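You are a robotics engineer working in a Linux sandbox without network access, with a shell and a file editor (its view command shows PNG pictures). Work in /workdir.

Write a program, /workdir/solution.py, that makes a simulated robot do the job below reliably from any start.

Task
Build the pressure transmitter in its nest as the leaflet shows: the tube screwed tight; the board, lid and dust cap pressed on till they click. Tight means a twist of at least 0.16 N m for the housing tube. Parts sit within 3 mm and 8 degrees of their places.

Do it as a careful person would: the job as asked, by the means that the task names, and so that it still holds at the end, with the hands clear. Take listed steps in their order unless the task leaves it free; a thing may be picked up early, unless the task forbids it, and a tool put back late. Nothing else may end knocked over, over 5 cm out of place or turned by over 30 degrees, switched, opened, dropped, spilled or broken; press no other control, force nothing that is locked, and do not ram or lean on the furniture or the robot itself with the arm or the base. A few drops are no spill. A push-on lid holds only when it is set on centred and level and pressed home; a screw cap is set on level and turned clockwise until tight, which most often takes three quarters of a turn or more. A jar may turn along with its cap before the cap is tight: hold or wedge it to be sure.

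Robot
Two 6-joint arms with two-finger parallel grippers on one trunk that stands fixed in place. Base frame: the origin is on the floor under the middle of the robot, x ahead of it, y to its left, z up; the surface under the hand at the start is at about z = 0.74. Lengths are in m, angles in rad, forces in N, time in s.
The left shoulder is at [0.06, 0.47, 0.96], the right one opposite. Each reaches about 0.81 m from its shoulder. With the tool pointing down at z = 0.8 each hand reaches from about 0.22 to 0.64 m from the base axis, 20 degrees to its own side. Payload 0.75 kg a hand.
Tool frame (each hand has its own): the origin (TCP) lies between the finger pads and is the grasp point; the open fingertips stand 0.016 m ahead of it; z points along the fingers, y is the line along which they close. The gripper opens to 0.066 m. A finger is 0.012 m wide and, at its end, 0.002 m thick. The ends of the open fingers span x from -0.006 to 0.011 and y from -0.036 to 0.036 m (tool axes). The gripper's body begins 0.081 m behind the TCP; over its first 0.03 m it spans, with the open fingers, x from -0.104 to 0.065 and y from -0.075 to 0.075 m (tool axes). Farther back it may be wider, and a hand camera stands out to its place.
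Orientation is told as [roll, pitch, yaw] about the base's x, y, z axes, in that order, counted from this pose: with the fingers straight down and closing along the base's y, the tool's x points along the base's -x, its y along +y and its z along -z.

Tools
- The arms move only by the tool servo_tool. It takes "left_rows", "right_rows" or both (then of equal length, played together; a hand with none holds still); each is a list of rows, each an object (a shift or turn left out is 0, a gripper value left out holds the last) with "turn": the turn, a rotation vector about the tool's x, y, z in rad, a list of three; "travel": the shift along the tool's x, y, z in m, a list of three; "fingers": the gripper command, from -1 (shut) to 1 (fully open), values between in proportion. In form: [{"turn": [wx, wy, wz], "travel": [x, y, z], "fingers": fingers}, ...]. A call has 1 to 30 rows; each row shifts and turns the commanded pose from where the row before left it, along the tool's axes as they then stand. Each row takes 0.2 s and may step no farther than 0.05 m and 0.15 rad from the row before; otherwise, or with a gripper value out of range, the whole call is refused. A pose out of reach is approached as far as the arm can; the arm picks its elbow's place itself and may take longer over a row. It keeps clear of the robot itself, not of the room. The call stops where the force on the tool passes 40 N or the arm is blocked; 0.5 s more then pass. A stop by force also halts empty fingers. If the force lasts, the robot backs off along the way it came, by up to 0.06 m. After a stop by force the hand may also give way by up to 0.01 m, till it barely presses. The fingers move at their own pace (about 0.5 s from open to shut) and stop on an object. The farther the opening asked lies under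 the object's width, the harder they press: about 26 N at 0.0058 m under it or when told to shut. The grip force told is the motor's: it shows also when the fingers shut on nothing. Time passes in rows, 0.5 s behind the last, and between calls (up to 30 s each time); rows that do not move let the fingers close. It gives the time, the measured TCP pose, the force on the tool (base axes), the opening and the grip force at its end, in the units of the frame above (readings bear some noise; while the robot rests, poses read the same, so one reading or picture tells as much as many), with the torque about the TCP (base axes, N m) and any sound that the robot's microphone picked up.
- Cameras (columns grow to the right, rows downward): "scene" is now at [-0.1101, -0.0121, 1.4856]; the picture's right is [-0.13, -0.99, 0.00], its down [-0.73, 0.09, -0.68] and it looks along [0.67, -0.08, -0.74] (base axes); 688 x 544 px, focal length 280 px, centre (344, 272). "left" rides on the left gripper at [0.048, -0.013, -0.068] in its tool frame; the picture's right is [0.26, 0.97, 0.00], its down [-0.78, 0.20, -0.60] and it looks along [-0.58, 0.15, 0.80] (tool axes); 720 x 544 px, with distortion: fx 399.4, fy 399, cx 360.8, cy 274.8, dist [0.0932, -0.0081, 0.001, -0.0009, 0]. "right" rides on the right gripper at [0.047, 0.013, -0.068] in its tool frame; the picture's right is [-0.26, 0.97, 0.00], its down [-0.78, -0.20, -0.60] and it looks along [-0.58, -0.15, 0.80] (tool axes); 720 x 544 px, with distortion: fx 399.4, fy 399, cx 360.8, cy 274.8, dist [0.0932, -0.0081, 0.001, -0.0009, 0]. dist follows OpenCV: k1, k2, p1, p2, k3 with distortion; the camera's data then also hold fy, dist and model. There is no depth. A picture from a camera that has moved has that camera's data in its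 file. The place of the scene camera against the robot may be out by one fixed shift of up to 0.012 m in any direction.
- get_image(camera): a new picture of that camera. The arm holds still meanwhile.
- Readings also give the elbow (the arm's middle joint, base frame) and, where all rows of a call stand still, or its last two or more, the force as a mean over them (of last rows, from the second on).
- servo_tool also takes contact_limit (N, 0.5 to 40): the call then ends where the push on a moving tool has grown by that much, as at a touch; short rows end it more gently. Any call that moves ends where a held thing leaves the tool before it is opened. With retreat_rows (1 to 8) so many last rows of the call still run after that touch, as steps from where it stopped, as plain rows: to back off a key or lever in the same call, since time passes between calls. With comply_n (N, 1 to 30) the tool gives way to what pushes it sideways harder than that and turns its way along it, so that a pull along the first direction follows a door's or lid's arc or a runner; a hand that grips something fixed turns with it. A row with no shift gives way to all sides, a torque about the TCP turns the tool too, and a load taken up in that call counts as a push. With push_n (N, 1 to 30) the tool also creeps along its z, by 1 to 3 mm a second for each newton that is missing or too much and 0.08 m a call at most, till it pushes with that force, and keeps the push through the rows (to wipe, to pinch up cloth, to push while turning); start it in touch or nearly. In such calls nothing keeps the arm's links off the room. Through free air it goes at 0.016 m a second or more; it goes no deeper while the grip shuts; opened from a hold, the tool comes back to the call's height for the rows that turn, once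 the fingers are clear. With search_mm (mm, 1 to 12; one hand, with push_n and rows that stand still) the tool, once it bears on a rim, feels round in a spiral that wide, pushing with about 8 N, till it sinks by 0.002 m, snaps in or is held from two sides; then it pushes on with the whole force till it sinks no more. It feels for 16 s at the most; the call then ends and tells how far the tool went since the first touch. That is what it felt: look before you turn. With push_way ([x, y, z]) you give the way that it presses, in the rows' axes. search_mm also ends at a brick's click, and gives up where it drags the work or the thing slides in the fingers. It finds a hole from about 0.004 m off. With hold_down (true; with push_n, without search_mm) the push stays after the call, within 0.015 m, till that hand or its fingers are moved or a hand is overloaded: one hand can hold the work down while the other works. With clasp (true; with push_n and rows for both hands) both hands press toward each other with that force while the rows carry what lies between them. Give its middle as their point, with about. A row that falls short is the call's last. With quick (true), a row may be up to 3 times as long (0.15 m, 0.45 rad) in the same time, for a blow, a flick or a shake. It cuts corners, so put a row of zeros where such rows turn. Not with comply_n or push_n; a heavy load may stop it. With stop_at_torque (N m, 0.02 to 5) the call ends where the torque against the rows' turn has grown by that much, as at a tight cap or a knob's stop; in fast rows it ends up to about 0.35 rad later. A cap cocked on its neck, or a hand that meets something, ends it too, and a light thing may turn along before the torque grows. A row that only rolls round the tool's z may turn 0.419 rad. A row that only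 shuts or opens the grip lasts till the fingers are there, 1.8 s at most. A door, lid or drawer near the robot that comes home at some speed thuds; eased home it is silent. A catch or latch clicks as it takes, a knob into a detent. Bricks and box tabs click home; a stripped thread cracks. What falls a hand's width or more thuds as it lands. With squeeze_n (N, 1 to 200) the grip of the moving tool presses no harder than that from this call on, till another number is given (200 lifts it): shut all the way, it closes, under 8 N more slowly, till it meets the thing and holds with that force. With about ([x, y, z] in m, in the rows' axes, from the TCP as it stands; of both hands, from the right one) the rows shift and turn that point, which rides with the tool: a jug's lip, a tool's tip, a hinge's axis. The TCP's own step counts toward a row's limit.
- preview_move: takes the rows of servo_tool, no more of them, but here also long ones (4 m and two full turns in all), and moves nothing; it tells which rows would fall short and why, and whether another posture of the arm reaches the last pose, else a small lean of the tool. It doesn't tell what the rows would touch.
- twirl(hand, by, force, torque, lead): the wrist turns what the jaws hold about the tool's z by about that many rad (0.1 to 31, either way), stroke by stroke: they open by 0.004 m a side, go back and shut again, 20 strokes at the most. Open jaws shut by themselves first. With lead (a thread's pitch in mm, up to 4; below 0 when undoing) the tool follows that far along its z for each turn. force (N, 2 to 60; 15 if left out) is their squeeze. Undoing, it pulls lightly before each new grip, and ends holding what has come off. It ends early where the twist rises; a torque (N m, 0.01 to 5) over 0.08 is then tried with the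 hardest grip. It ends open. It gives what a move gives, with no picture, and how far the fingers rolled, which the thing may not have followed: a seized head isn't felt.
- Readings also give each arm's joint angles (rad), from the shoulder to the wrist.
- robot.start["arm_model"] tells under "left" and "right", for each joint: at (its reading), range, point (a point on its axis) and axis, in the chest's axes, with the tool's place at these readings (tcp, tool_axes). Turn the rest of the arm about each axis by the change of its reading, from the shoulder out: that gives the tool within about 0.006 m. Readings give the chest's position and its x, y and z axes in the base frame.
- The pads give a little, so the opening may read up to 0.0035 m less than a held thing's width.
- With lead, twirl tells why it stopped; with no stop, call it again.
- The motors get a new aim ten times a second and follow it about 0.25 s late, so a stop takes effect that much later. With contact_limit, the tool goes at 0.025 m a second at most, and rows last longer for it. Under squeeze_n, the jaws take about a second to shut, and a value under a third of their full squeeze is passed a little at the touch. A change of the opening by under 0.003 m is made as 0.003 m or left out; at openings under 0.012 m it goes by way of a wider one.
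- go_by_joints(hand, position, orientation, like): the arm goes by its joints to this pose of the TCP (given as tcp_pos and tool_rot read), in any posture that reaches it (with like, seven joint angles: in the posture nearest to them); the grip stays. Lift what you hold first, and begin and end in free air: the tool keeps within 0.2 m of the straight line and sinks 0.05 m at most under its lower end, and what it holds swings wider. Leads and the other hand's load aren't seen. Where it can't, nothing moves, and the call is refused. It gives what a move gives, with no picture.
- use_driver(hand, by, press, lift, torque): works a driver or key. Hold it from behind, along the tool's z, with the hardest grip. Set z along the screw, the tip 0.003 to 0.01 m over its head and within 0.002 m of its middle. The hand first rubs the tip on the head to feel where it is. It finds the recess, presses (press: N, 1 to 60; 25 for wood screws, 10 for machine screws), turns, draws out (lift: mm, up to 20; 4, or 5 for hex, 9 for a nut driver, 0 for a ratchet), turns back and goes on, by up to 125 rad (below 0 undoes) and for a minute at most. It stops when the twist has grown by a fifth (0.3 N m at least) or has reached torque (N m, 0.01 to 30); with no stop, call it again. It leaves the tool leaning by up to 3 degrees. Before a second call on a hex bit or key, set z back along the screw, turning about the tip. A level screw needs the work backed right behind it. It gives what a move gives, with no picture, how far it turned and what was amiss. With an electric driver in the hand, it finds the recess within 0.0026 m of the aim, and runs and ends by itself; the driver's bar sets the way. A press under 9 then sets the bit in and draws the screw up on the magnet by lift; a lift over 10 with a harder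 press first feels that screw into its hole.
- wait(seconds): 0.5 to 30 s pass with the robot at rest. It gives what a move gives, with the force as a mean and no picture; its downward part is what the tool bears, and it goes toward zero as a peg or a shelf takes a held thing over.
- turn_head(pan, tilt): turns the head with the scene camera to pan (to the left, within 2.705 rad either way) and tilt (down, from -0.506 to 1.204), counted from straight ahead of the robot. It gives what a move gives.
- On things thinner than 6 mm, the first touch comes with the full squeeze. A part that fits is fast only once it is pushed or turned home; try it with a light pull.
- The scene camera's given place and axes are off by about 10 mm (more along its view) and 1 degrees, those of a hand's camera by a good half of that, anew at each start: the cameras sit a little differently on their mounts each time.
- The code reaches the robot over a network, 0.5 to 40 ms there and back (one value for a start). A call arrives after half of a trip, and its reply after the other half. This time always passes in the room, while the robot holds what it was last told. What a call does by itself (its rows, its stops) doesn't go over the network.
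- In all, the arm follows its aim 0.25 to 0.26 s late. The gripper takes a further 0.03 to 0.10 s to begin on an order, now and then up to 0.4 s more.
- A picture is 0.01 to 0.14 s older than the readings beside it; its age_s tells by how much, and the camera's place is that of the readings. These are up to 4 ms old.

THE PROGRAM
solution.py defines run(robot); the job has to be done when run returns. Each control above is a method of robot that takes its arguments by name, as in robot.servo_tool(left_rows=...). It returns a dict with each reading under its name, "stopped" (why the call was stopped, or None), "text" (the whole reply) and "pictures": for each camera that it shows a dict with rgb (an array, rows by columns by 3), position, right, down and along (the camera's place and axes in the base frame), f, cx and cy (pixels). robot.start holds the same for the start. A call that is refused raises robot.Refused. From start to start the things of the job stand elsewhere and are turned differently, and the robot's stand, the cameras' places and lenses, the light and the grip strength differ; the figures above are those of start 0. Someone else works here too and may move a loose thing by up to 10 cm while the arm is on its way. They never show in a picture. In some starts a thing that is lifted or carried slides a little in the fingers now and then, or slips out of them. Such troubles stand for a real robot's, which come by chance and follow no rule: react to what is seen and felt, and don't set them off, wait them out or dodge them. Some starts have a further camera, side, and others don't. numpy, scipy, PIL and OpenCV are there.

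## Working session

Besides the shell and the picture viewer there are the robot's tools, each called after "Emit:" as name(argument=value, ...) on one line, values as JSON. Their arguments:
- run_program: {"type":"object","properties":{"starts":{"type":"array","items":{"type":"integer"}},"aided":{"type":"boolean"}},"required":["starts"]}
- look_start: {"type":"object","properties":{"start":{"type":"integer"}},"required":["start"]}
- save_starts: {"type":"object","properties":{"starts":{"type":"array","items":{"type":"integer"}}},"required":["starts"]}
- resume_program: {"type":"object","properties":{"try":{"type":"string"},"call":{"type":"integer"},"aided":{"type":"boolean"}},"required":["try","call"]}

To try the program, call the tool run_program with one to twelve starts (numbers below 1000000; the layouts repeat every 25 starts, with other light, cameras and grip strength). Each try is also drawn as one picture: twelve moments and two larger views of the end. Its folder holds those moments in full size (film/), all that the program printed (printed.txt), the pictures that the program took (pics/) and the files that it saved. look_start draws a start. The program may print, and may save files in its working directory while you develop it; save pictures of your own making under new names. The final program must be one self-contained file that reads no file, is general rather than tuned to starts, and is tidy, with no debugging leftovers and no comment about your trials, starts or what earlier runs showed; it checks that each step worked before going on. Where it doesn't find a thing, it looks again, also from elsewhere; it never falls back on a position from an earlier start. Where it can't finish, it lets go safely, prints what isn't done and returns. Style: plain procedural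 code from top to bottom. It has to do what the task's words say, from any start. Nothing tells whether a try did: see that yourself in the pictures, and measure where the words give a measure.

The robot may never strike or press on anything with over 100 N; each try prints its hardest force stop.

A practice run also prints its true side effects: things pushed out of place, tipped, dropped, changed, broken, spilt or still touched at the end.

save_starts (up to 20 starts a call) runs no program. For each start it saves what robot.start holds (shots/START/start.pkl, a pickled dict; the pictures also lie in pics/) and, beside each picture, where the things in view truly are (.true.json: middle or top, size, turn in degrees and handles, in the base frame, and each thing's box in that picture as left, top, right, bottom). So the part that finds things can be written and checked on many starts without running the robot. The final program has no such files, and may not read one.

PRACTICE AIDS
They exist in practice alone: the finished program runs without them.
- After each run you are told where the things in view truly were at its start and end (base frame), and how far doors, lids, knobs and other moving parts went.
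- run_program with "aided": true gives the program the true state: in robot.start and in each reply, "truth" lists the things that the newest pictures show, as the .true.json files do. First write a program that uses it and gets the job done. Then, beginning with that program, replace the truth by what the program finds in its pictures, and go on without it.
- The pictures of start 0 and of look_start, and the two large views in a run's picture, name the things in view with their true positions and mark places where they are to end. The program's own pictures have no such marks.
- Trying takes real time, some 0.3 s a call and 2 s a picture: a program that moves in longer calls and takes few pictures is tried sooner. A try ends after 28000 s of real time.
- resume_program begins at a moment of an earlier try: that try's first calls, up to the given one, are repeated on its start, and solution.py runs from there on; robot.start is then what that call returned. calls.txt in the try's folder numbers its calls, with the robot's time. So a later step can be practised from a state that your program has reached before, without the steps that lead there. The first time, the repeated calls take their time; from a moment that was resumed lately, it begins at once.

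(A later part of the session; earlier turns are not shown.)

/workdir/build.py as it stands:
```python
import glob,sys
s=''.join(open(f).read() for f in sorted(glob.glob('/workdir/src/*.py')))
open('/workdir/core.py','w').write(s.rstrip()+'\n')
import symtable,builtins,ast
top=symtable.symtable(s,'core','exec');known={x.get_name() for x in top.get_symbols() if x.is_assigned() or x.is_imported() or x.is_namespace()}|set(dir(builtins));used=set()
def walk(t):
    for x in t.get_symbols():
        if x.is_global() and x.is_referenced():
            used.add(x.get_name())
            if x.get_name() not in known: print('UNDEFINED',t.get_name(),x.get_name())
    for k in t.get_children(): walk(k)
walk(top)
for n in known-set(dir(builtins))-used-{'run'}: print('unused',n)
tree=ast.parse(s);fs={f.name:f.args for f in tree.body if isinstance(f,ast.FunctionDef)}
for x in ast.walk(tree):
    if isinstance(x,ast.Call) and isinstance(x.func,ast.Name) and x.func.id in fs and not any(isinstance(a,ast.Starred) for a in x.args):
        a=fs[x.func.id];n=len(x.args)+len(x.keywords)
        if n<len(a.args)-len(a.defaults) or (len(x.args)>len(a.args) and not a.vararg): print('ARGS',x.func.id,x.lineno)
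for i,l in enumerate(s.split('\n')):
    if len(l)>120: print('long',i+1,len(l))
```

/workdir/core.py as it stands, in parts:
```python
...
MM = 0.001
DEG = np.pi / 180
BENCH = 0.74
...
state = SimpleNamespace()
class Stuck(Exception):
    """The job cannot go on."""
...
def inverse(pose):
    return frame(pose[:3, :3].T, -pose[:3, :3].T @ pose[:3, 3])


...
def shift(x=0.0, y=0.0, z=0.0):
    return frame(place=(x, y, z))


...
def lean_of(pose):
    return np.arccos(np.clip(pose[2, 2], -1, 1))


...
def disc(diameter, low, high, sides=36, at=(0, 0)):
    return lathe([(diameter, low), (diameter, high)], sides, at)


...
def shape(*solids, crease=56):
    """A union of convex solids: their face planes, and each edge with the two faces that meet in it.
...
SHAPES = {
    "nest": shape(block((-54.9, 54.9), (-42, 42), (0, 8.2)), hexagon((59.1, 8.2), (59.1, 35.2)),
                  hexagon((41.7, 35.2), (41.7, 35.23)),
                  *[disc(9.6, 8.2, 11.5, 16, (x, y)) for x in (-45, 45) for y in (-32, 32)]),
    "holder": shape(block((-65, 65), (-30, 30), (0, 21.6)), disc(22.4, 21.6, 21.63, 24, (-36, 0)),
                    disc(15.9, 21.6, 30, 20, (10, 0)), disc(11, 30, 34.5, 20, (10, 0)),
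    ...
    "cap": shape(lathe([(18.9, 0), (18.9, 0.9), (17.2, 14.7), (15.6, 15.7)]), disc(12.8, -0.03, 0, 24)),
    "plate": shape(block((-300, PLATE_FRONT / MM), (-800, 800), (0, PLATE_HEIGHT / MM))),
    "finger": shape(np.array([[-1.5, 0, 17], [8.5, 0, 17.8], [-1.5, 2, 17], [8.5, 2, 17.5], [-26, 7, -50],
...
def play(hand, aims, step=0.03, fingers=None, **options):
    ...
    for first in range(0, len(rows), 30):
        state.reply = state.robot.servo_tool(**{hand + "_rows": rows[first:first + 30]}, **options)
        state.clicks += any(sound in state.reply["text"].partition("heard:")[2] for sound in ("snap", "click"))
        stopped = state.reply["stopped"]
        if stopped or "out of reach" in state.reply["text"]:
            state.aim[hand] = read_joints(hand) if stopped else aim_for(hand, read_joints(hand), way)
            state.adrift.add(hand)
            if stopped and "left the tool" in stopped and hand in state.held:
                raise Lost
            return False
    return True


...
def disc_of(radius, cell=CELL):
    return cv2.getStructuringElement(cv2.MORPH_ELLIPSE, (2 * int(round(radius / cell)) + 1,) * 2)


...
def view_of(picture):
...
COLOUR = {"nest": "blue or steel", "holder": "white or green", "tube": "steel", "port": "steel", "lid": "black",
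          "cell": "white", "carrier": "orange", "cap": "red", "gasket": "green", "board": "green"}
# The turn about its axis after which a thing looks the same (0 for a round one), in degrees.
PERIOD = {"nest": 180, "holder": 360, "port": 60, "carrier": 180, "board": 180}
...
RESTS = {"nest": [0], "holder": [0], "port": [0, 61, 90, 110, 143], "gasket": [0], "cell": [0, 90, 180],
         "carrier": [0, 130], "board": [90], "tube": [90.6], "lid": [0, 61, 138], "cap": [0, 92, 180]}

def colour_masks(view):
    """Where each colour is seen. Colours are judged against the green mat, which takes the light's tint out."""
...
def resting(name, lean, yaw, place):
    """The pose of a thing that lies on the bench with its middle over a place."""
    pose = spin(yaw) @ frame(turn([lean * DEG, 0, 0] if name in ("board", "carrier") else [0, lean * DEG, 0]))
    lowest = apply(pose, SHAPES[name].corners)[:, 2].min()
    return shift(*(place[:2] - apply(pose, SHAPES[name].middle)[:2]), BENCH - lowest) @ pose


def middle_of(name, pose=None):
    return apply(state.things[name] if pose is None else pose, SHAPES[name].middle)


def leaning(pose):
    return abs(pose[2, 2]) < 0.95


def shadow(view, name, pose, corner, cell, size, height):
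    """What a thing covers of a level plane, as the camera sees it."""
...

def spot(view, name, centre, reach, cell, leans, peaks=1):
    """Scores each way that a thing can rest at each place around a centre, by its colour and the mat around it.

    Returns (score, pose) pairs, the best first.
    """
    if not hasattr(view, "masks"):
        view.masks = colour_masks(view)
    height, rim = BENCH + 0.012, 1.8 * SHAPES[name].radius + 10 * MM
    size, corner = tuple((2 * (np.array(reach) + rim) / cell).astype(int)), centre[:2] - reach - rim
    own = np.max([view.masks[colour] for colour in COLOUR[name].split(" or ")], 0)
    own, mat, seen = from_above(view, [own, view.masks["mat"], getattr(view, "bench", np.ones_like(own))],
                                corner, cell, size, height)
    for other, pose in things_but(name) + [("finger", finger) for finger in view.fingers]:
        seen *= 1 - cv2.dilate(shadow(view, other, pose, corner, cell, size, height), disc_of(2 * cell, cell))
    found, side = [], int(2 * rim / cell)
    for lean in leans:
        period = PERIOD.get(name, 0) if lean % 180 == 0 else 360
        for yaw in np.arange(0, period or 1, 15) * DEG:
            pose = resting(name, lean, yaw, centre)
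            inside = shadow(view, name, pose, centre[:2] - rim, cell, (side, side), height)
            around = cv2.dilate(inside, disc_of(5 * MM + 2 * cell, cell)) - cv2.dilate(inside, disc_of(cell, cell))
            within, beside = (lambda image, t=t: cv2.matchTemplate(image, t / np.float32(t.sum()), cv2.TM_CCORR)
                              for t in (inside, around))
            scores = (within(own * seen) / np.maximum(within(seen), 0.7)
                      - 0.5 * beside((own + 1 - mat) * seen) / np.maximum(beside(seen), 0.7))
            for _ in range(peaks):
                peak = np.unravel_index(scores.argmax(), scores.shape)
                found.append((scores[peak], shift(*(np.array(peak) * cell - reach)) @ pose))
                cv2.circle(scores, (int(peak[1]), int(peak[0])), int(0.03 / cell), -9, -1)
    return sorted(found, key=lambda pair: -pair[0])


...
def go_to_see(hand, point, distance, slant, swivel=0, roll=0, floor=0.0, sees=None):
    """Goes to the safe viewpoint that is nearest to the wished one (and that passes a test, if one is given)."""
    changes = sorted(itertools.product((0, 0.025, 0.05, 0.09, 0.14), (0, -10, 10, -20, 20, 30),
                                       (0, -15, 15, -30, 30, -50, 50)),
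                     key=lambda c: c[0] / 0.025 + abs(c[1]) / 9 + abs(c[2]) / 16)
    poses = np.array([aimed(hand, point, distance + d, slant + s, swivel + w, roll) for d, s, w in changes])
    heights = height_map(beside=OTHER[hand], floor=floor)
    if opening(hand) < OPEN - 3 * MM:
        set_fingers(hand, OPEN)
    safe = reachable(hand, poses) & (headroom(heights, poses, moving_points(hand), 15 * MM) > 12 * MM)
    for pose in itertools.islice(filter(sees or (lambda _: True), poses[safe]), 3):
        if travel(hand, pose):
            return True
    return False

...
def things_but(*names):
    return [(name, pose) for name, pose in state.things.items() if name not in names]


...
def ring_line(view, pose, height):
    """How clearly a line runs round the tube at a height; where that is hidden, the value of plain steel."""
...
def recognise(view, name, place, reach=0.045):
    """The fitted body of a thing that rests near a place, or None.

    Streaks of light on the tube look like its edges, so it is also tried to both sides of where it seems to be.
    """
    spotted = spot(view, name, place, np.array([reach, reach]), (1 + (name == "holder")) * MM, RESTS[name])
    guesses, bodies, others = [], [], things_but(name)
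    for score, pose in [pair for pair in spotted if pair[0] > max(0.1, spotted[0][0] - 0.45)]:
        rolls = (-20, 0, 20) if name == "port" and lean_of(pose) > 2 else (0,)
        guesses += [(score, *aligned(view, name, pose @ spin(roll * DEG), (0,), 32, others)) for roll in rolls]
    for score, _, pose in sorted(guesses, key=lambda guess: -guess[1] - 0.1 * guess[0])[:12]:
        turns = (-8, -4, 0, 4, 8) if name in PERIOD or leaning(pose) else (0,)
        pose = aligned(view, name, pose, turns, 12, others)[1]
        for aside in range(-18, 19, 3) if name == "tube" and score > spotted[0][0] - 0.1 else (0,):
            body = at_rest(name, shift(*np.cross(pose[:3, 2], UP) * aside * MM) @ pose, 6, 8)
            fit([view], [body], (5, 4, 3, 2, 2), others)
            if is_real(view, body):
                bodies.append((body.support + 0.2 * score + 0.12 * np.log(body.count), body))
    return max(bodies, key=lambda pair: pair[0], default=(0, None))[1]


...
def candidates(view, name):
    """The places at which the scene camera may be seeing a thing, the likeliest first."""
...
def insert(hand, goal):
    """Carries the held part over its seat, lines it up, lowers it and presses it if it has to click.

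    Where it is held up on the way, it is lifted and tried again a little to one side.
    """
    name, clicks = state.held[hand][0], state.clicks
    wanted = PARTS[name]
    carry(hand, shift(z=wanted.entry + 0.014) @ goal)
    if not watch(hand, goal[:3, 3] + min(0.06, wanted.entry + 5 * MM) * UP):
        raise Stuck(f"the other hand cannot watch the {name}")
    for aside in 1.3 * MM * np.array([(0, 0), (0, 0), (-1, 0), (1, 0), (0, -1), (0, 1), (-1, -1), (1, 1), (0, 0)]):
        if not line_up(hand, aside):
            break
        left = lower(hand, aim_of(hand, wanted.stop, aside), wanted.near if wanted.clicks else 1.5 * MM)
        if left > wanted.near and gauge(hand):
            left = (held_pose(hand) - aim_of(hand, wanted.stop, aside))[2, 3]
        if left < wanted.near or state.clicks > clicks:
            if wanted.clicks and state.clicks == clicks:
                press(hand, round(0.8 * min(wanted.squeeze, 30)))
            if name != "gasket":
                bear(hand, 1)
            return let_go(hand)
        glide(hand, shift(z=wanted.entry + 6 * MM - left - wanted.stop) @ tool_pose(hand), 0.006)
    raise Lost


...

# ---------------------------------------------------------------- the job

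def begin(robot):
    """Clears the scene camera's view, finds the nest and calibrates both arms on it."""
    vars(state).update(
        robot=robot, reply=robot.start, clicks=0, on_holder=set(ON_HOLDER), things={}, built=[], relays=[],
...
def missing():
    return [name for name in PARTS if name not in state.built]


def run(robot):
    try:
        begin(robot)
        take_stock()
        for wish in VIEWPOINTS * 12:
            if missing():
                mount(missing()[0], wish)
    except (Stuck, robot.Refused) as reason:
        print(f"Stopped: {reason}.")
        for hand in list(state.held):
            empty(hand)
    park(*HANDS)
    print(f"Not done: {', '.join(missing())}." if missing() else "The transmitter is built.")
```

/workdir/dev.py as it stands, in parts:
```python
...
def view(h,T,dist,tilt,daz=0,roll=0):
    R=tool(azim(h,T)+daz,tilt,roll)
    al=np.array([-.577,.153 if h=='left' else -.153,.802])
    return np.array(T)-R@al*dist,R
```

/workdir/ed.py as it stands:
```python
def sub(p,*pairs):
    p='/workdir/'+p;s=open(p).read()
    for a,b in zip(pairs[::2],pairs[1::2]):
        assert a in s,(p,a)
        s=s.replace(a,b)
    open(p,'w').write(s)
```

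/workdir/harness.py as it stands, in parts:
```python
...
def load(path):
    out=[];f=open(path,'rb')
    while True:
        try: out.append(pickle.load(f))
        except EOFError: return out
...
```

View /workdir/v/a.png

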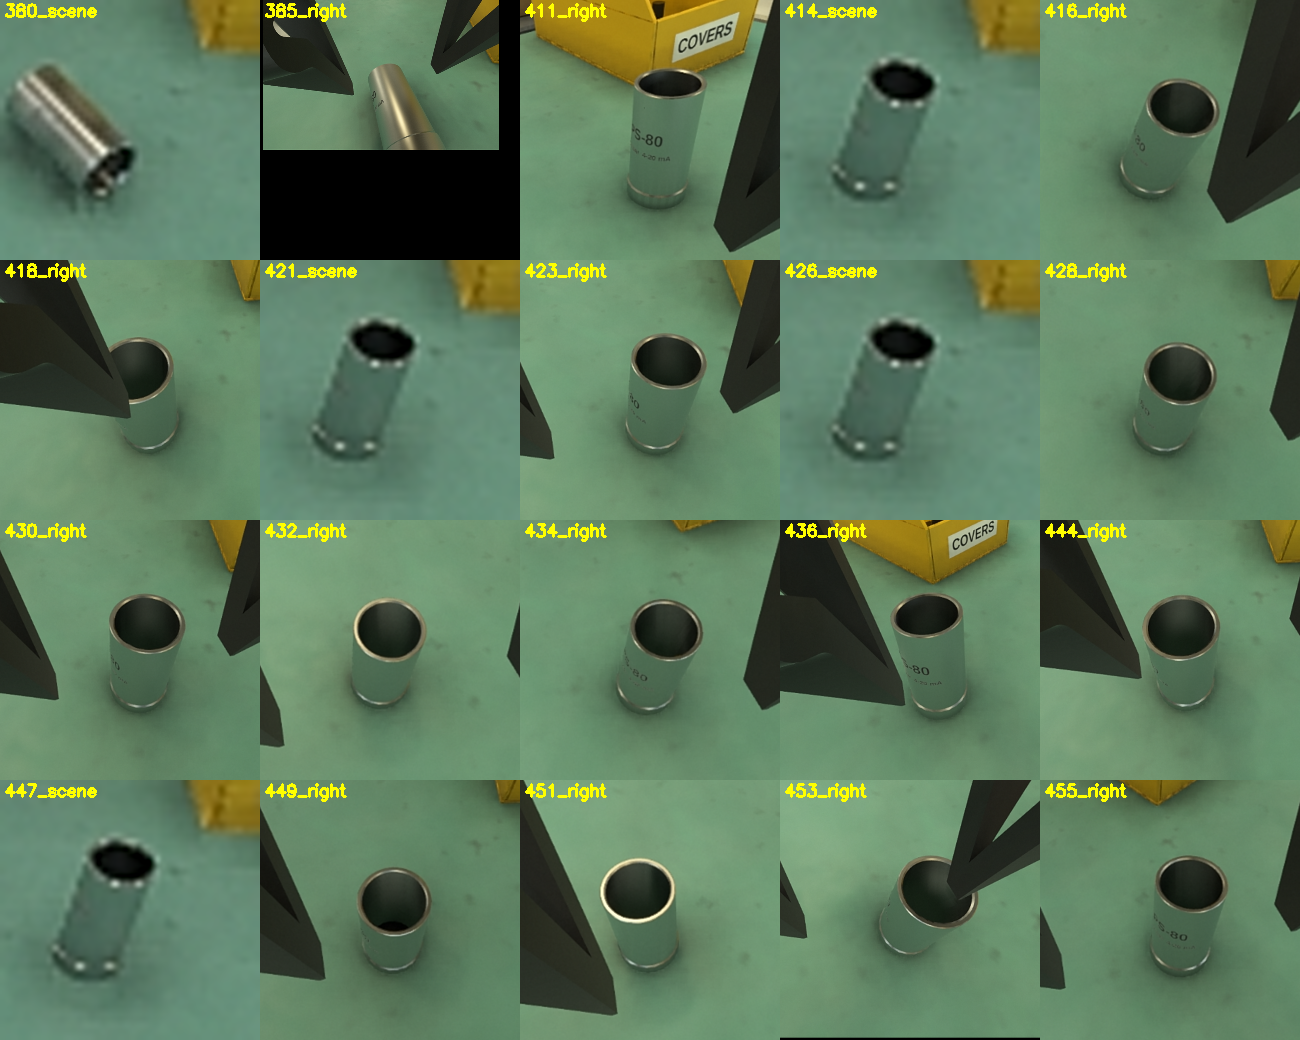

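```bash
cd /workdir && python3 - <<'EOF'
from ed import sub
sub('src/20_shapes.py','''    "plate": shape(''','''    "mouth": shape(disc(34, -0.1, 0.1)),
    "plate": shape(''')
sub('src/45_colour.py','''"gasket": "green", "board": "green"}''','''"gasket": "green", "board": "green", "mouth": "black"}''',
'''"tube": [90.6], "lid"''','''"tube": [90.6, 0, 180], "lid"''',
'''def spot(view, name, centre, reach, cell, leans, peaks=1):
    """Scores each way that a thing can rest at each place around a centre, by its colour and the mat around it.

    Returns (score, pose) pairs, the best first.
    """
    if not hasattr(view, "masks"):
        view.masks = colour_masks(view)
    height, rim = BENCH + 0.012, 1.8 * SHAPES[name].radius + 10 * MM
    size, corner = tuple((2 * (np.array(reach) + rim) / cell).astype(int)), centre[:2] - reach - rim
''','''def match_colour(view, name, poses, others, height, centre, reach, cell, peaks):
    """Slides a thing in each of these poses around a centre, and scores it by its colour and the mat around it."""
    rim = 1.8 * SHAPES[name].radius + 10 * MM
    size, corner = tuple((2 * (np.array(reach) + rim) / cell).astype(int)), centre[:2] - reach - rim
''','''    for other, pose in things_but(name) + [("finger", finger) for finger in view.fingers]:''','''    for other, pose in others + [("finger", finger) for finger in view.fingers]:''',
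'''    for lean in leans:
        period = PERIOD.get(name, 0) if lean % 180 == 0 else 360
        for yaw in np.arange(0, period or 1, 15) * DEG:
            pose = resting(name, lean, yaw, centre)
            inside = shadow(view, name, pose, centre[:2] - rim, cell, (side, side), height)
            around = cv2.dilate(inside, disc_of(5 * MM + 2 * cell, cell)) - cv2.dilate(inside, disc_of(cell, cell))
            within, beside = (lambda image, t=t: cv2.matchTemplate(image, t / np.float32(t.sum()), cv2.TM_CCORR)
                              for t in (inside, around))
            scores = (within(own * seen) / np.maximum(within(seen), 0.7)
                      - 0.5 * beside((own + 1 - mat) * seen) / np.maximum(beside(seen), 0.7))
            for _ in range(peaks):
                peak = np.unravel_index(scores.argmax(), scores.shape)
                found.append((scores[peak], shift(*(np.array(peak) * cell - reach)) @ pose))
                cv2.circle(scores, (int(peak[1]), int(peak[0])), int(0.03 / cell), -9, -1)
    return sorted(found, key=lambda pair: -pair[0])
''','''    for pose in poses:
        inside = shadow(view, name, pose, centre[:2] - rim, cell, (side, side), height)
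        around = cv2.dilate(inside, disc_of(5 * MM + 2 * cell, cell)) - cv2.dilate(inside, disc_of(cell, cell))
        within, beside = (lambda image, t=t: cv2.matchTemplate(image, t / np.float32(t.sum()), cv2.TM_CCORR)
                          for t in (inside, around))
        scores = (within(own * seen) / np.maximum(within(seen), 0.7)
                  - 0.5 * beside((own + 1 - mat) * seen) / np.maximum(beside(seen), 0.7))
        for _ in range(peaks):
            peak = np.unravel_index(scores.argmax(), scores.shape)
            found.append((scores[peak], shift(*(np.array(peak) * cell - reach)) @ pose))
            cv2.circle(scores, (int(peak[1]), int(peak[0])), int(0.03 / cell), -9, -1)
    return found


def spot(view, name, centre, reach, cell, leans, peaks=1):
    """The (score, pose) pairs of the ways that a thing may rest around a centre, the best first.

    A tube that stands mirrors the mat all round, and is known by its dark mouth.
    """
    if not hasattr(view, "masks"):
        view.masks = colour_masks(view)
    poses, ends, others = [], [], things_but(name)
    for lean in leans:
        period = PERIOD.get(name, 0) if lean % 180 == 0 else 360
        (ends if name == "tube" and not period else poses).extend(
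            resting(name, lean, yaw * DEG, centre) for yaw in range(0, period or 1, 15))
    found = match_colour(view, name, poses, others, BENCH + 0.012, centre, reach, cell, peaks)
    if ends:
        top = shift(*centre[:2], BENCH + 0.08)
        for score, mouth in match_colour(view, "mouth", [top], others, top[2, 3], centre, reach, cell, peaks):
            found += [(0.8 * score, mouth @ inverse(top) @ end) for end in ends]
    return sorted(found, key=lambda pair: -pair[0])
''','''itertools.product((0, 0.025, 0.05, 0.09, 0.14), (0, -10''','''itertools.product((0, 0.025, 0.05, 0.09, 0.14, 0.2), (0, -10''')
sub('src/60_find.py','''        for aside in range(-18, 19, 3) if name == "tube" and score > spotted[0][0] - 0.1 else (0,):''','''        for aside in range(-18, 19, 3) if name == "tube" and leaning(pose) and score > best - 0.1 else (0,):''',
'''    guesses, bodies, others = [], [], things_but(name)
    for score, pose in [pair for pair in spotted if pair[0] > max(0.1, spotted[0][0] - 0.45)]:''','''    guesses, bodies, others, best = [], [], things_but(name), spotted[0][0]
    for score, pose in [pair for pair in spotted if pair[0] > max(0.1, best - 0.45)]:''')
sub('src/82_insert.py','''        raise Stuck(f"the other hand cannot watch the {name}")''','''        raise Lost''')
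sub('src/90_run.py','''            if missing():
                mount''','''            if missing() and state.reply["clock"] < PATIENCE:
                mount''','''# ---------------------------------------------------------------- the job
''','''# ---------------------------------------------------------------- the job

PATIENCE = 5000

''')
EOF
python3 build.py; python3 t41.py runs/049_start44/ck_board.pkl; sed -n 1,12p src/90_run.py
cat > t42.py <<'EOF'
import glob,json,cv2,numpy as np,core as c,pickle
from core import *
np.set_printoptions(precision=3,suppress=True,linewidth=200)
n,d=pickle.load(open('runs/053_start22/ck_board.pkl','rb'));vars(c.state).update(d);del state.things['tube']
for n in '411_right 416_right 418_right 423_right 428_right 430_right 432_right 434_right 436_right 444_right 449_right 451_right 453_right 455_right 414_scene'.split():
    f=f'runs/056_start97/pics/{n}';j=json.load(open(f+'.json'));j['rgb']=cv2.imread(f+'.png')[...,::-1].copy();v=view_of(j)
    s=spot(v,'tube',np.array([.612,-.341,.78]),np.array([.06,.06]),MM,RESTS['tube'])
    print(n,[(round(float(a),2),round(lean_of(p)/DEG)) for a,p in s[:3]],middle_of('tube',s[0][1]),end=' ')
    if 'scene' in n: print([(middle_of('tube',p),round(lean_of(p)/DEG)) for p in candidates(v,'tube')]);continue
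    b=recognise(v,'tube',middle_of('tube',s[0][1]));print(b and (round(b.support,2),b.count,round(lean_of(b.pose)/DEG),ring_line(v,b.pose,.0117).round(3),np.round(ring_line(v,b.pose,.0683),3)))
EOF
python3 t42.py
```

```text
0 right 10.3 z [-0.21  0.78 -0.59] x [ 0.15 -0.57 -0.81] True 0.164 [ 0.21 -0.63 -0.74] [-0.91  1.14  0.5  -0.31  0.82  0.46]
20 right 18.2 z [ 0.62 -0.61 -0.5 ] x [ 0.36 -0.35  0.87] True 0.304 [-0.04 -0.53 -0.85] [-0.69  0.85  0.77 -0.48  1.21  1.07]
180 right 13.4 z [ 0.65 -0.64 -0.41] x [ 0.29 -0.29  0.91] True 0.304 [-0.04 -0.53 -0.85] [-0.69  0.85  0.77 -0.48  1.21  1.07]
180 right 13.0 z [ 0.37 -0.64 -0.67] x [ 0.34 -0.58  0.74] True 0.364 [ 0.34 -0.58 -0.74] [-1.03  0.33  1.86 -0.03  0.22  0.03]
220 right 9.3 z [ 0.41 -0.7  -0.59] x [ 0.3  -0.51  0.81] True 0.364 [ 0.   -0.53 -0.85] [-0.65  0.56  1.22 -0.5   1.05  1.1 ]
300 right 11.1 z [ 0.34 -0.58 -0.74] x [ 0.37 -0.64  0.67] True 0.304 [ 0.   -0.67 -0.74] [-0.67  0.71  1.23 -0.77  0.85  1.32]

# ---------------------------------------------------------------- the job

PATIENCE = 5000


def begin(robot):
    """Clears the scene camera's view, finds the nest and calibrates both arms on it."""
    vars(state).update(
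        robot=robot, reply=robot.start, clicks=0, on_holder=set(ON_HOLDER), things={}, built=[], relays=[],
        held={}, gripped={}, aim={}, adrift=set(), seat={}, sightings=[], scene_shift=np.zeros(3),
        failures={hand: [] for hand in HANDS},
411_right [(0.35, 0), (0.35, 180), (0.14, 91)] [ 0.557 -0.365  0.78 ] None
416_right [(0.55, 0), (0.55, 180), (0.21, 91)] [ 0.6   -0.336  0.78 ] (np.float64(0.56), 270, 0, np.float32(0.029), np.float32(0.002))
418_right [(0.32, 0), (0.32, 180), (0.18, 91)] [ 0.602 -0.351  0.78 ] None
423_right [(0.58, 0), (0.58, 180), (0.19, 91)] [ 0.603 -0.347  0.78 ] None
428_right [(0.47, 0), (0.47, 180), (0.25, 91)] [ 0.602 -0.342  0.78 ] Traceback (most recent call last):
  File "/workdir/t42.py", line 10, in <module>
    b=recognise(v,'tube',middle_of('tube',s[0][1]));print(b and (round(b.support,2),b.count,round(lean_of(b.pose)/DEG),ring_line(v,b.pose,.0117).round(3),np.round(ring_line(v,b.pose,.0683),3)))
                                                                                                                       ^^^^^^^^^^^^^^^^^^^^^^^^^^^^^^^
AttributeError: 'float' object has no attribute 'round'
```

```bash
cd /workdir && ls && wc -l src/*.py && cat src/85_screw.py src/90_run.py
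```

```text
__pycache__
build.py
bundle.pkl
bundle.py
ck.py
collect.py
core.py
crop.py
crop2.py
dev.py
dims.py
drop.py
ed.py
errm.py
exp.py
fing.py
fing2.py
fing3.py
full.py
grab.py
harness.py
jm.py
kin.py
lagdata.py
lagplot.py
mont.py
nests.json
nests.py
ov.py
pic.py
pics
plot.py
prof.py
rp.py
runs
shapes.py
shots
solution.py
src
start0
stiff.py
summ.py
t1.py
t10.py
t11.py
t12.py
t13.py
t14.py
t15.py
t16.py
t17.py
t18.py
t19.py
t2.py
t20.py
t21.py
t22.py
t23.py
t24.py
t25.py
t26.py
t27.py
t28.py
t29.py
t3.py
t30.py
t31.py
t32.py
t33.py
t34.py
t35.py
t36.py
t37.py
t38.py
t39.py
t4.py
t40.py
t41.py
t42.py
t5.py
t6.py
t7.py
t8.py
t9.py
tab.py
tru.py
txt.py
v
vis.py
   95 src/10_head.py
   76 src/20_shapes.py
  253 src/30_arm.py
  129 src/35_room.py
  238 src/40_vision.py
  152 src/45_colour.py
  134 src/50_calib.py
  165 src/60_find.py
  218 src/70_plan.py
  163 src/80_handle.py
  159 src/82_insert.py
   75 src/85_screw.py
  131 src/90_run.py
 1988 total

# ---------------------------------------------------------------- screwing

TIGHT = 0.3


def plan_strokes():
    """The hand and the tool poses of one clockwise stroke about the tube's axis."""
    top, best = apply(seat_of("tube"), [0, 0, 0.066]), (np.inf, None, None)
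    heights = height_map(("tube", *state.built))
    for hand, half, slant in itertools.product(HANDS, (70, 60, 45, 30), range(0, 50, 4)):
        poses = np.array([slanted(bearing(hand, top) + angle * DEG, slant * DEG, top) @ shift(*-PINCH)
                          for angle in range(half, -half - 1, -5)])
        cost = strain(hand, poses).mean() + 40 / half
        if cost < best[0] and headroom(heights, poses, hand_points(0.052), 10 * MM).min() > 5 * MM:
            best = cost, hand, poses
    if best[1] is None:
        raise Stuck("neither hand can turn the tube")
    return best[1:]


def twist(hand):
    """The clockwise torque with which the wrist turns the fingers."""
    return np.dot(state.reply[hand + "_torque"], -tool_pose(hand)[:3, 2])


def is_tight(hand):
    """Twists harder and harder at a standstill and tells whether the tube bears enough of that."""
    for torque in (0.45, 0.45, 0.55, 0.65, 0.75):
        before = tool_pose(hand)
        bear(hand, 4, torque)
        if twist(hand) > TIGHT and abs(change_of(tool_pose(hand) @ inverse(before))[5]) < 2 * DEG:
            return True
    return False


def screw_tube():
    """Turns the tube stroke by stroke, bearing down on it, till it is tight."""
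    hand, poses = plan_strokes()
    goals = [motor_joints(hand, pose) for pose in poses]
    aims = [aim_for(hand, goal, goal - last) + give(hand, goal, -3 * UP) for last, goal in zip(goals, goals[1:])]
    park(OTHER[hand])
    set_fingers(hand, 0.052)
    if not (travel(hand, raised(hand, poses[0], 0.035)) and glide(hand, poses[0], 0.008)):
        raise Stuck("there is no free way to the tube")
    tight = False
    for _ in range(int(6 * 72 / len(aims))):
        swing(hand, poses[0])
        settle(hand, poses[0], within=1.5 * MM, tries=5)
        set_fingers(hand, 0)
        if abs(opening(hand) - PARTS["tube"].width) > 4 * MM:
            break
        tight = not play(hand, aims + aims[-1:], stop_at_torque=0.25) and is_tight(hand)
        if tight:
            bear(hand, 2)
            break
        set_fingers(hand, 0.052)
        turned = np.abs(np.array(goals) - read_joints(hand)).sum(1).argmin()
        follow(hand, goals[turned::-3] + goals[:1])
    let_go(hand)
    return tight


def fasten_tube():
    """Screws on a tube that stands on its thread. Tells whether it is tight and down on its seat."""
    stop = PARTS["tube"].stop
    for _ in range(2):
        if not any(seated("tube", lift) for lift in (0, stop / 2, stop)):
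            return False
        tight = screw_tube()
        if inspect("tube", seat_of("tube")) and tight and seated("tube"):
            return True
    if not seated("tube", stop):
        raise Stuck("the tube has taken its thread but does not come tight on its seat")
    return False

# ---------------------------------------------------------------- the job

PATIENCE = 5000


def begin(robot):
    """Clears the scene camera's view, finds the nest and calibrates both arms on it."""
    vars(state).update(
        robot=robot, reply=robot.start, clicks=0, on_holder=set(ON_HOLDER), things={}, built=[], relays=[],
        held={}, gripped={}, aim={}, adrift=set(), seat={}, sightings=[], scene_shift=np.zeros(3),
        failures={hand: [] for hand in HANDS},
        errors={hand: np.zeros(18) for hand in HANDS}, lag_change={hand: np.zeros((2, 6)) for hand in HANDS},
        mount={hand: inverse(read_pose(robot.start, hand)) @ view_of(robot.start["pictures"][hand]).pose
               for hand in HANDS})
    for hand in HANDS:
        state.aim[hand] = read_joints(hand)
        swing(hand, parking(hand))
    view, rough = spot_nest()
    state.things["nest"] = rough @ spin(np.pi * (np.sin(yaw_of(rough)) > 0))
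    map_furniture(view)
    for hand in HANDS:
        calibrate(hand)
    refine_calibration()
    state.sightings.clear()
    state.scene_shift = (state.things["nest"] - rough)[:3, 3] * [1, 1, 0]
    map_furniture(survey())


def locate(name, last, wish):
    """Finds a part that is not in the fingers: on the stack, on the holder, where it was last, or anywhere else."""
    if np.linalg.norm((last - seat_of(name))[:2, 3]) < 0.04:
        seat = nearest_turn(name, shift(z=PARTS[name].stop * (name == "tube")) @ seat_of(name), last)
        if inspect(name, seat):
            return
    state.things.pop(name, None)
    if name in ON_HOLDER:
        state.on_holder.add(name)
        if resight(examine("holder", state.things["holder"]) or find("holder"), name):
            return
        state.on_holder.discard(name)
        del state.things[name]
    if not examine(name, resting(name, RESTS[name][0], 0, middle_of(name, last)), wish):
        find(name, last)


def empty(hand):
    """Sets down what a hand still holds, on a free place of the mat or in its slot, and opens the hand."""
    if holds(hand):
        name, in_tool = state.held[hand]
        if name == "board":
            rests = np.array([state.things["holder"] @ ON_HOLDER[name] @ spin(angle) for angle in (0, np.pi)])
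        else:
            rests = np.concatenate([free_rests(name, lean) for lean in RESTS[name][:2]])
        grip = np.array([(inverse(in_tool), opening(hand), 0)], GRIP)
        costs = np.minimum(grip_costs(hand, name, rests, grip)[:, 0], 99)
        costs += 0.01 * np.minimum(strain(hand, rests @ inverse(in_tool)), 99)
        park(OTHER[hand])
        for rest in rests[np.argsort(costs)[:3]]:
            with contextlib.suppress(Lost):
                check_hold(hand)
                return set_down(hand, rest)
    let_go(hand)


def fasten(name, hand, clicks):
    """Finishes a part that is on the stack. Tells whether it is home."""
    if name == "tube":
        return fasten_tube()
    if PARTS[name].clicks and (seated(name) or seated(name, 2.5 * MM)):
        for _ in range(2):
            if state.clicks == clicks:
                press_with_tips(hand, name)
                inspect(name, state.things[name])
        return state.clicks > clicks
    return seated(name)


def check_stack(wish):
    """Looks at the top of the stack while that is still loose. A part that has left its seat is mounted again."""
    if state.built and state.built[-1] in ("port", "gasket", "cell", "carrier"):
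        name = state.built.pop()
        last = state.things[name]
        try:
            locate(name, last, wish)
        except Stuck:
            state.things[name] = last
        if seated(name):
            note_built(name)


def mount(name, wish):
    """Makes one move toward mounting a part, and looks at what came of it."""
    check_bench()
    move, clicks, lost = plan(name), state.clicks, False
    if np.isinf(move.cost):
        if not roll_clear(name):
            raise Stuck(f"no grip was found on the {name}")
        return locate(name, state.things[name], wish)
    try:
        pick(move)
        (set_down if move.relay else insert)(move.hand, move.goal)
    except Lost:
        lost = move.hand in state.held
        tool = (move.goal if lost else move.start) @ move.grip["tool"]
        state.failures[move.hand].append(solve_joints(move.hand, tool) - state.errors[move.hand][:6])
        empty(move.hand)
    locate(move.name, state.things[move.name], wish)
    if move.name == name and fasten(name, move.hand, clicks):
        note_built(name)
    elif lost and np.linalg.norm((state.things[move.name] - seat_of(name))[:2, 3]) > 0.03:
        check_stack(wish)


def missing():
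    return [name for name in PARTS if name not in state.built]


def run(robot):
    try:
        begin(robot)
        take_stock()
        for wish in VIEWPOINTS * 12:
            if missing() and state.reply["clock"] < PATIENCE:
                mount(missing()[0], wish)
    except (Stuck, robot.Refused) as reason:
        print(f"Stopped: {reason}.")
        for hand in list(state.held):
            empty(hand)
    park(*HANDS)
    print(f"Not done: {', '.join(missing())}." if missing() else "The transmitter is built.")
```

```bash
cd /workdir && cat full.py harness.py exp.py t42.py build.py
```

```text
import sys; sys.path.insert(0,'/workdir')
import core as c, harness as H, traceback, time, shutil
def run(robot):
    shutil.copy('/workdir/core.py','core_used.py')
    r=H.Logged(robot);c.state.robot=r;t=time.time()
    H.instrument(c);H.trace(c,*H.ALL)
    try: c.run(r)
    except Exception: H.log(traceback.format_exc());traceback.print_exc()
    H.log('END',c.state.built,r.n,'calls',round(time.time()-t),'s; clock',c.state.reply['clock'])
"""Development harness: logs replies for replay, draws fits, keeps checkpoints."""
import pickle, cv2, numpy as np, sys, time, os, zlib
np.set_printoptions(precision=2,suppress=True,linewidth=220)
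class Logged:
    def __init__(s,robot,n=0):
        s.robot=robot;s.start=robot.start;s.Refused=robot.Refused;s.n=n;s.f=open('replies.pkl','wb');s.truth={}
        s.keep('start',{},robot.start)
    def keep(s,name,kw,r):
        if isinstance(r,dict) and 'pictures' in r and name not in('get_image','start'): r={k:v for k,v in r.items() if k!='pictures'}
        pickle.dump((name,kw,r,),s.f);s.f.flush()
        if isinstance(r,dict):
            t=r.get('truth') or []
            for x in (t['things'] if isinstance(t,dict) else t): s.truth[x['name']]=x
    def __getattr__(s,name):
        def call(**kw):
            s.n+=1
            try: r=getattr(s.robot,name)(**kw)
            except s.Refused as e:
                s.keep(name,kw,str(e));print('REFUSED',name,e);raise
            s.keep(name,kw,r)
            if isinstance(r,dict) and 'heard:' in r.get('text',''): log(s.n,'HEARD',r['text'].partition('heard:')[2].split('\n')[0])
            return r
        return call
def load(path):
    out=[];f=open(path,'rb')
    while True:
        try: out.append(pickle.load(f))
        except EOFError: return out
class Replay:
    class Refused(Exception): pass
        s.log=load(path);s.start=s.log[0][2];s.i=0
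    def __getattr__(s,name):
        def call(**kw):
            s.i+=1
            if s.i>=len(s.log): raise SystemExit('end of log')
            n,k,r=s.log[s.i]
            if n!=name: raise SystemExit(f'replay differs at {s.i}: {n} vs {name}')
            if isinstance(r,str): raise s.Refused(r)
            return r
        return call
def overlay(c,view,bodies,pose=None,screens=(),size=None,scale=1):
    from types import SimpleNamespace
    v=SimpleNamespace(**vars(view));v.pose=view.pose if pose is None else pose
    im=v.rgb[...,::-1].copy();x0=y0=0
    if size:
        m=c.pixels_of(v,c.middle_of(*bodies[0]));x0=int(np.clip(m[0]-size/2,0,im.shape[1]-size));y0=int(np.clip(m[1]-size/2,0,im.shape[0]-size));im=im[y0:y0+size,x0:x0+size]
    im=cv2.resize(im,None,fx=scale,fy=scale,interpolation=cv2.INTER_CUBIC)
    for i,(n,p) in enumerate(bodies):
        pts,ways=c.outline(v,n,p,[b for j,b in enumerate(bodies) if j!=i]+list(screens),4)
        if not len(pts): continue
        px,ac=c.edge_pixels(v,pts,ways);off,cl=c.snap(v,px,ac,2)
        for q,o,k in zip(px,off,cl):
            q=((q-[x0,y0]+.5)*scale-.5).round().astype(int);cv2.circle(im,(int(q[0]),int(q[1])),1 if scale>1 else 0,(0,255,255) if k>.1 and abs(o)<1 else (255,0,255),-1)
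    return im[::-1,::-1].copy()
def instrument(c):
    fit=c.fit;os.makedirs('fits',exist_ok=True)
    def drawn(views,bodies,*a,**k):
        cams=fit(views,bodies,*a,**k);drawn.n+=1
        if getattr(c.state,'quiet',False) or sys._getframe(1).f_code.co_name=='sought' or (sys._getframe(1).f_code.co_name=='fit_stack' and a[0][0]==6) or sys._getframe(1).f_code.co_name=='place_camera': return cams
        ims=[overlay(c,v,[(b.name,b.pose) for b in bodies],cam.pose,k.get('screens',()),320,2) for v,cam in zip(views,cams)]
        im=np.hstack(ims);cv2.putText(im,' '.join(f'{b.name} {b.support:.2f}/{b.count}' for b in bodies),(5,20),0,.6,(0,255,255),2)
        cv2.imwrite(f'fits/{c.state.robot.n:04d}_{drawn.n:03d}_{bodies[0].name}.jpg',im);return cams
    drawn.n=0;c.fit=drawn
    sought=c.sought
    def shown(views,body,screens):
        b=sought(views,body,screens);drawn.n+=1
        if sys._getframe(1).f_code.co_name!='fit_stack':
            im=np.hstack([overlay(c,v,[(b.name,b.pose)],None,screens,320,2) for v in views]);cv2.putText(im,f'{b.name} {b.support:.2f}/{b.count}',(5,20),0,.6,(0,255,255),2)
            cv2.imwrite(f'fits/{c.state.robot.n:04d}_{drawn.n:03d}_{b.name}.jpg',im)
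        return b
    c.sought=shown
def checkpoint(c,tag):
    d={k:v for k,v in vars(c.state).items() if k!='robot'};d['sightings']=[type(v)(**{k:x for k,x in vars(v).items() if k in('hand','joints','seen_from','white')}) for v in d['sightings']];d['reply']={k:v for k,v in d['reply'].items() if k!='pictures'}
    pickle.dump((c.state.robot.n,d),open(f'ck_{tag}.pkl','wb'));log(f'== checkpoint {tag} after call {c.state.robot.n}')
def restore(c,robot,path):
    n,d=pickle.load(open(path,'rb'));c.state.relays=[];c.state.adrift=set();c.state.failures={h:[] for h in c.HANDS};vars(c.state).update(d);c.state.robot=Logged(robot,n)
NAMES={'pressure port':'port','sealing gasket':'gasket','measuring cell':'cell','board carrier':'carrier','circuit board':'board','housing tube':'tube','connector lid':'lid','dust cap':'cap','parts holder':'holder','transmitter leaflet':'leaflet'}
LOG=None
def log(*a):
    global LOG
    if LOG is None: LOG=open('log.txt','w')
    print(*a,file=LOG,flush=True)
def compare(c,truth,out=print):
    for t in truth.values():
        n=NAMES.get(t['name'])
        if n in c.state.things:
            p=c.state.things[n];lean=np.degrees(c.lean_of(p));yaw=np.degrees(c.yaw_of(p) if lean<45 else np.arctan2(p[1,2],p[0,2]))
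            per=360 if lean>45 else c.PERIOD.get(n,1e-9)
            out(f"{n:8s}",np.array(t['centre']),(c.middle_of(n)-t['centre'])*1000,'lean %.1f/%s'%(lean,t['tilt']),'dyaw %.1f'%c.wrap(yaw-t['yaw'],per))

def rel(c,nm,pose):
    return (c.change_of(c.inverse(c.nearest_turn(nm,c.seat_of(nm),pose))@pose)*1000).round(1)
def truth_of(c,nm):
    for k,t in c.state.robot.truth.items():
        if NAMES.get(k)==nm: return f"TRUE {(np.array(t['centre'])*1000).round().astype(int)} yaw {t['yaw']} tilt {t['tilt']}"
    return ''
def trace(c,*names):
    for n in names:
        def wrap(f,n):
            def g(*a,**k):
                st=c.state;h=a[0] if a and isinstance(a[0],str) and a[0] in c.HANDS else a[0].hand if n=='pick' else None;x='';n0=st.robot.n
                try: r=f(*a,**k)
                except (c.Lost,c.Stuck) as e:
                    log(st.robot.n,n,h or '','RAISED',repr(e),f'w{c.opening(h)*1000:.1f}' if h else '');raise
                if n=='settle': x=f"{st.robot.n-n0} calls {(c.miss_of(a[0],a[1],a[2] if len(a)>2 else c.PINCH)*1000).round(1)}"
                if n=='inch': x=f"{(c.miss_of(a[0],a[1],a[2])*1000).round(1)} z{c.apply(c.tool_pose(h),a[2])[2]*1000:.1f} push {a[3] if len(a)>3 else 0:.0f} F{st.reply[h+'_wrist_force']} w{c.opening(h)*1000:.1f}"
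                if n=='bear': x=f"{a[1:]} z{c.apply(c.tool_pose(h),c.PINCH)*1000} F{st.reply[h+'_wrist_force']} twist {c.twist(h):.2f} w{c.opening(h)*1000:.1f}"
                if n=='lower': x=f"{st.robot.n-n0} calls left {r*1000:.1f}";
                if n=='gauge':
                    nm=st.held[h][0];x=f"rel {rel(c,nm,c.held_pose(h))} intool {c.apply(st.held[h][1],[0,0,c.PARTS[nm].height])*1000} axis {(st.held[h][1][:3,2]*1000).round()} sup {st.support:.2f}"
                if n=='fit_stack': st.support=r.support;return r
                if n=='inspect': x=f"{a[0]} rel {rel(c,a[0],st.things[a[0]])} sup {st.support:.2f} {truth_of(c,a[0])}"
                if n=='set_fingers':
                    if a[1]>0: return r
                    x=f"-> {c.opening(h)*1000:.1f} {st.reply[h+'_gripper_force']}N"
                if n in('resight','examine','find'):
                    nm=a[1] if n=='resight' else a[0];x=f"{nm} {bool(r)} "+(f"{c.middle_of(nm)*1000} lean {np.degrees(c.lean_of(st.things[nm])):.0f} " if nm in st.things else '')+truth_of(c,nm)
                if n=='plan' and np.isinf(r.cost): x=f"{a[0]} NO GRIP"
                elif n=='plan': x=f"{r.name} cost {r.cost:.2f} {r.hand} relay {r.relay} q {c.solve_joints(r.hand,st.things[r.name]@r.grip['tool'])} {c.solve_joints(r.hand,r.goal@r.grip['tool'])} w{r.grip['width']*1000:.0f} skew {r.skew:.2f}"
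                if n in('travel','glide','play') and r: return r
                if n=='play': x=(st.reply['stopped'] or st.reply['text'][-300:])[:300].replace('\n',' ')
                if n in('fasten','note_built'): x=a[0]
                log(st.robot.n,n,h or '',r if isinstance(r,(bool,np.bool_)) and n!='resight' else '',x)
                if n=='note_built': checkpoint(c,a[0])
                if n=='take_stock': compare(c,st.robot.truth,log);checkpoint(c,'stock')
                return r
            return g
        setattr(c,n,wrap(getattr(c,n),n))
ALL='inch settle bear lower gauge fit_stack inspect set_fingers resight examine find plan travel glide play watch pick line_up insert set_down empty press_with_tips is_tight screw_tube fasten note_built take_stock roll_clear'.split()
def tv(c,r,name):
    r.get_image(camera='scene')
    for k,t in r.truth.items():
        if NAMES.get(k) in name: log('TRUTH',k,t['centre'],t['yaw'],t['tilt'],t.get('foot_top_z'))
import sys; sys.path.insert(0,'/workdir')
import core as c, harness as H, numpy as np, pickle, traceback
from core import *
def run(robot):
    H.restore(c,robot,'/workdir/runs/053_start21/ck_415.pkl');state.reply=robot.start;H.instrument(c);H.trace(c,*H.ALL,'scan')
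    try:
        c.locate('tube',state.things['tube'],VIEWPOINTS[0])
        for wish in VIEWPOINTS*3:
            if missing() and missing()[0]=='tube': c.mount(missing()[0],wish)
    except Exception: H.log(traceback.format_exc())
    H.log('END',state.built)
import glob,json,cv2,numpy as np,core as c,pickle
from core import *
np.set_printoptions(precision=3,suppress=True,linewidth=200)
n,d=pickle.load(open('runs/053_start22/ck_board.pkl','rb'));vars(c.state).update(d);del state.things['tube']
for n in '411_right 416_right 418_right 423_right 428_right 430_right 432_right 434_right 436_right 444_right 449_right 451_right 453_right 455_right 414_scene'.split():
    f=f'runs/056_start97/pics/{n}';j=json.load(open(f+'.json'));j['rgb']=cv2.imread(f+'.png')[...,::-1].copy();v=view_of(j)
    s=spot(v,'tube',np.array([.612,-.341,.78]),np.array([.06,.06]),MM,RESTS['tube'])
    print(n,[(round(float(a),2),round(lean_of(p)/DEG)) for a,p in s[:3]],middle_of('tube',s[0][1]),end=' ')
    if 'scene' in n: print([(middle_of('tube',p),round(lean_of(p)/DEG)) for p in candidates(v,'tube')]);continue
    b=recognise(v,'tube',middle_of('tube',s[0][1]));print(b and (round(b.support,2),b.count,round(lean_of(b.pose)/DEG),ring_line(v,b.pose,.0117).round(3),np.round(ring_line(v,b.pose,.0683),3)))
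import glob,sys
s=''.join(open(f).read() for f in sorted(glob.glob('/workdir/src/*.py')))
open('/workdir/core.py','w').write(s.rstrip()+'\n')
import symtable,builtins,ast
top=symtable.symtable(s,'core','exec');known={x.get_name() for x in top.get_symbols() if x.is_assigned() or x.is_imported() or x.is_namespace()}|set(dir(builtins));used=set()
def walk(t):
    for x in t.get_symbols():
        if x.is_global() and x.is_referenced():
            used.add(x.get_name())
            if x.get_name() not in known: print('UNDEFINED',t.get_name(),x.get_name())
    for k in t.get_children(): walk(k)
walk(top)
for n in known-set(dir(builtins))-used-{'run'}: print('unused',n)
tree=ast.parse(s);fs={f.name:f.args for f in tree.body if isinstance(f,ast.FunctionDef)}
for x in ast.walk(tree):
    if isinstance(x,ast.Call) and isinstance(x.func,ast.Name) and x.func.id in fs and not any(isinstance(a,ast.Starred) for a in x.args):
        a=fs[x.func.id];n=len(x.args)+len(x.keywords)
        if n<len(a.args)-len(a.defaults) or (len(x.args)>len(a.args) and not a.vararg): print('ARGS',x.func.id,x.lineno)
for i,l in enumerate(s.split('\n')):
    if len(l)>120: print('long',i+1,len(l))
```

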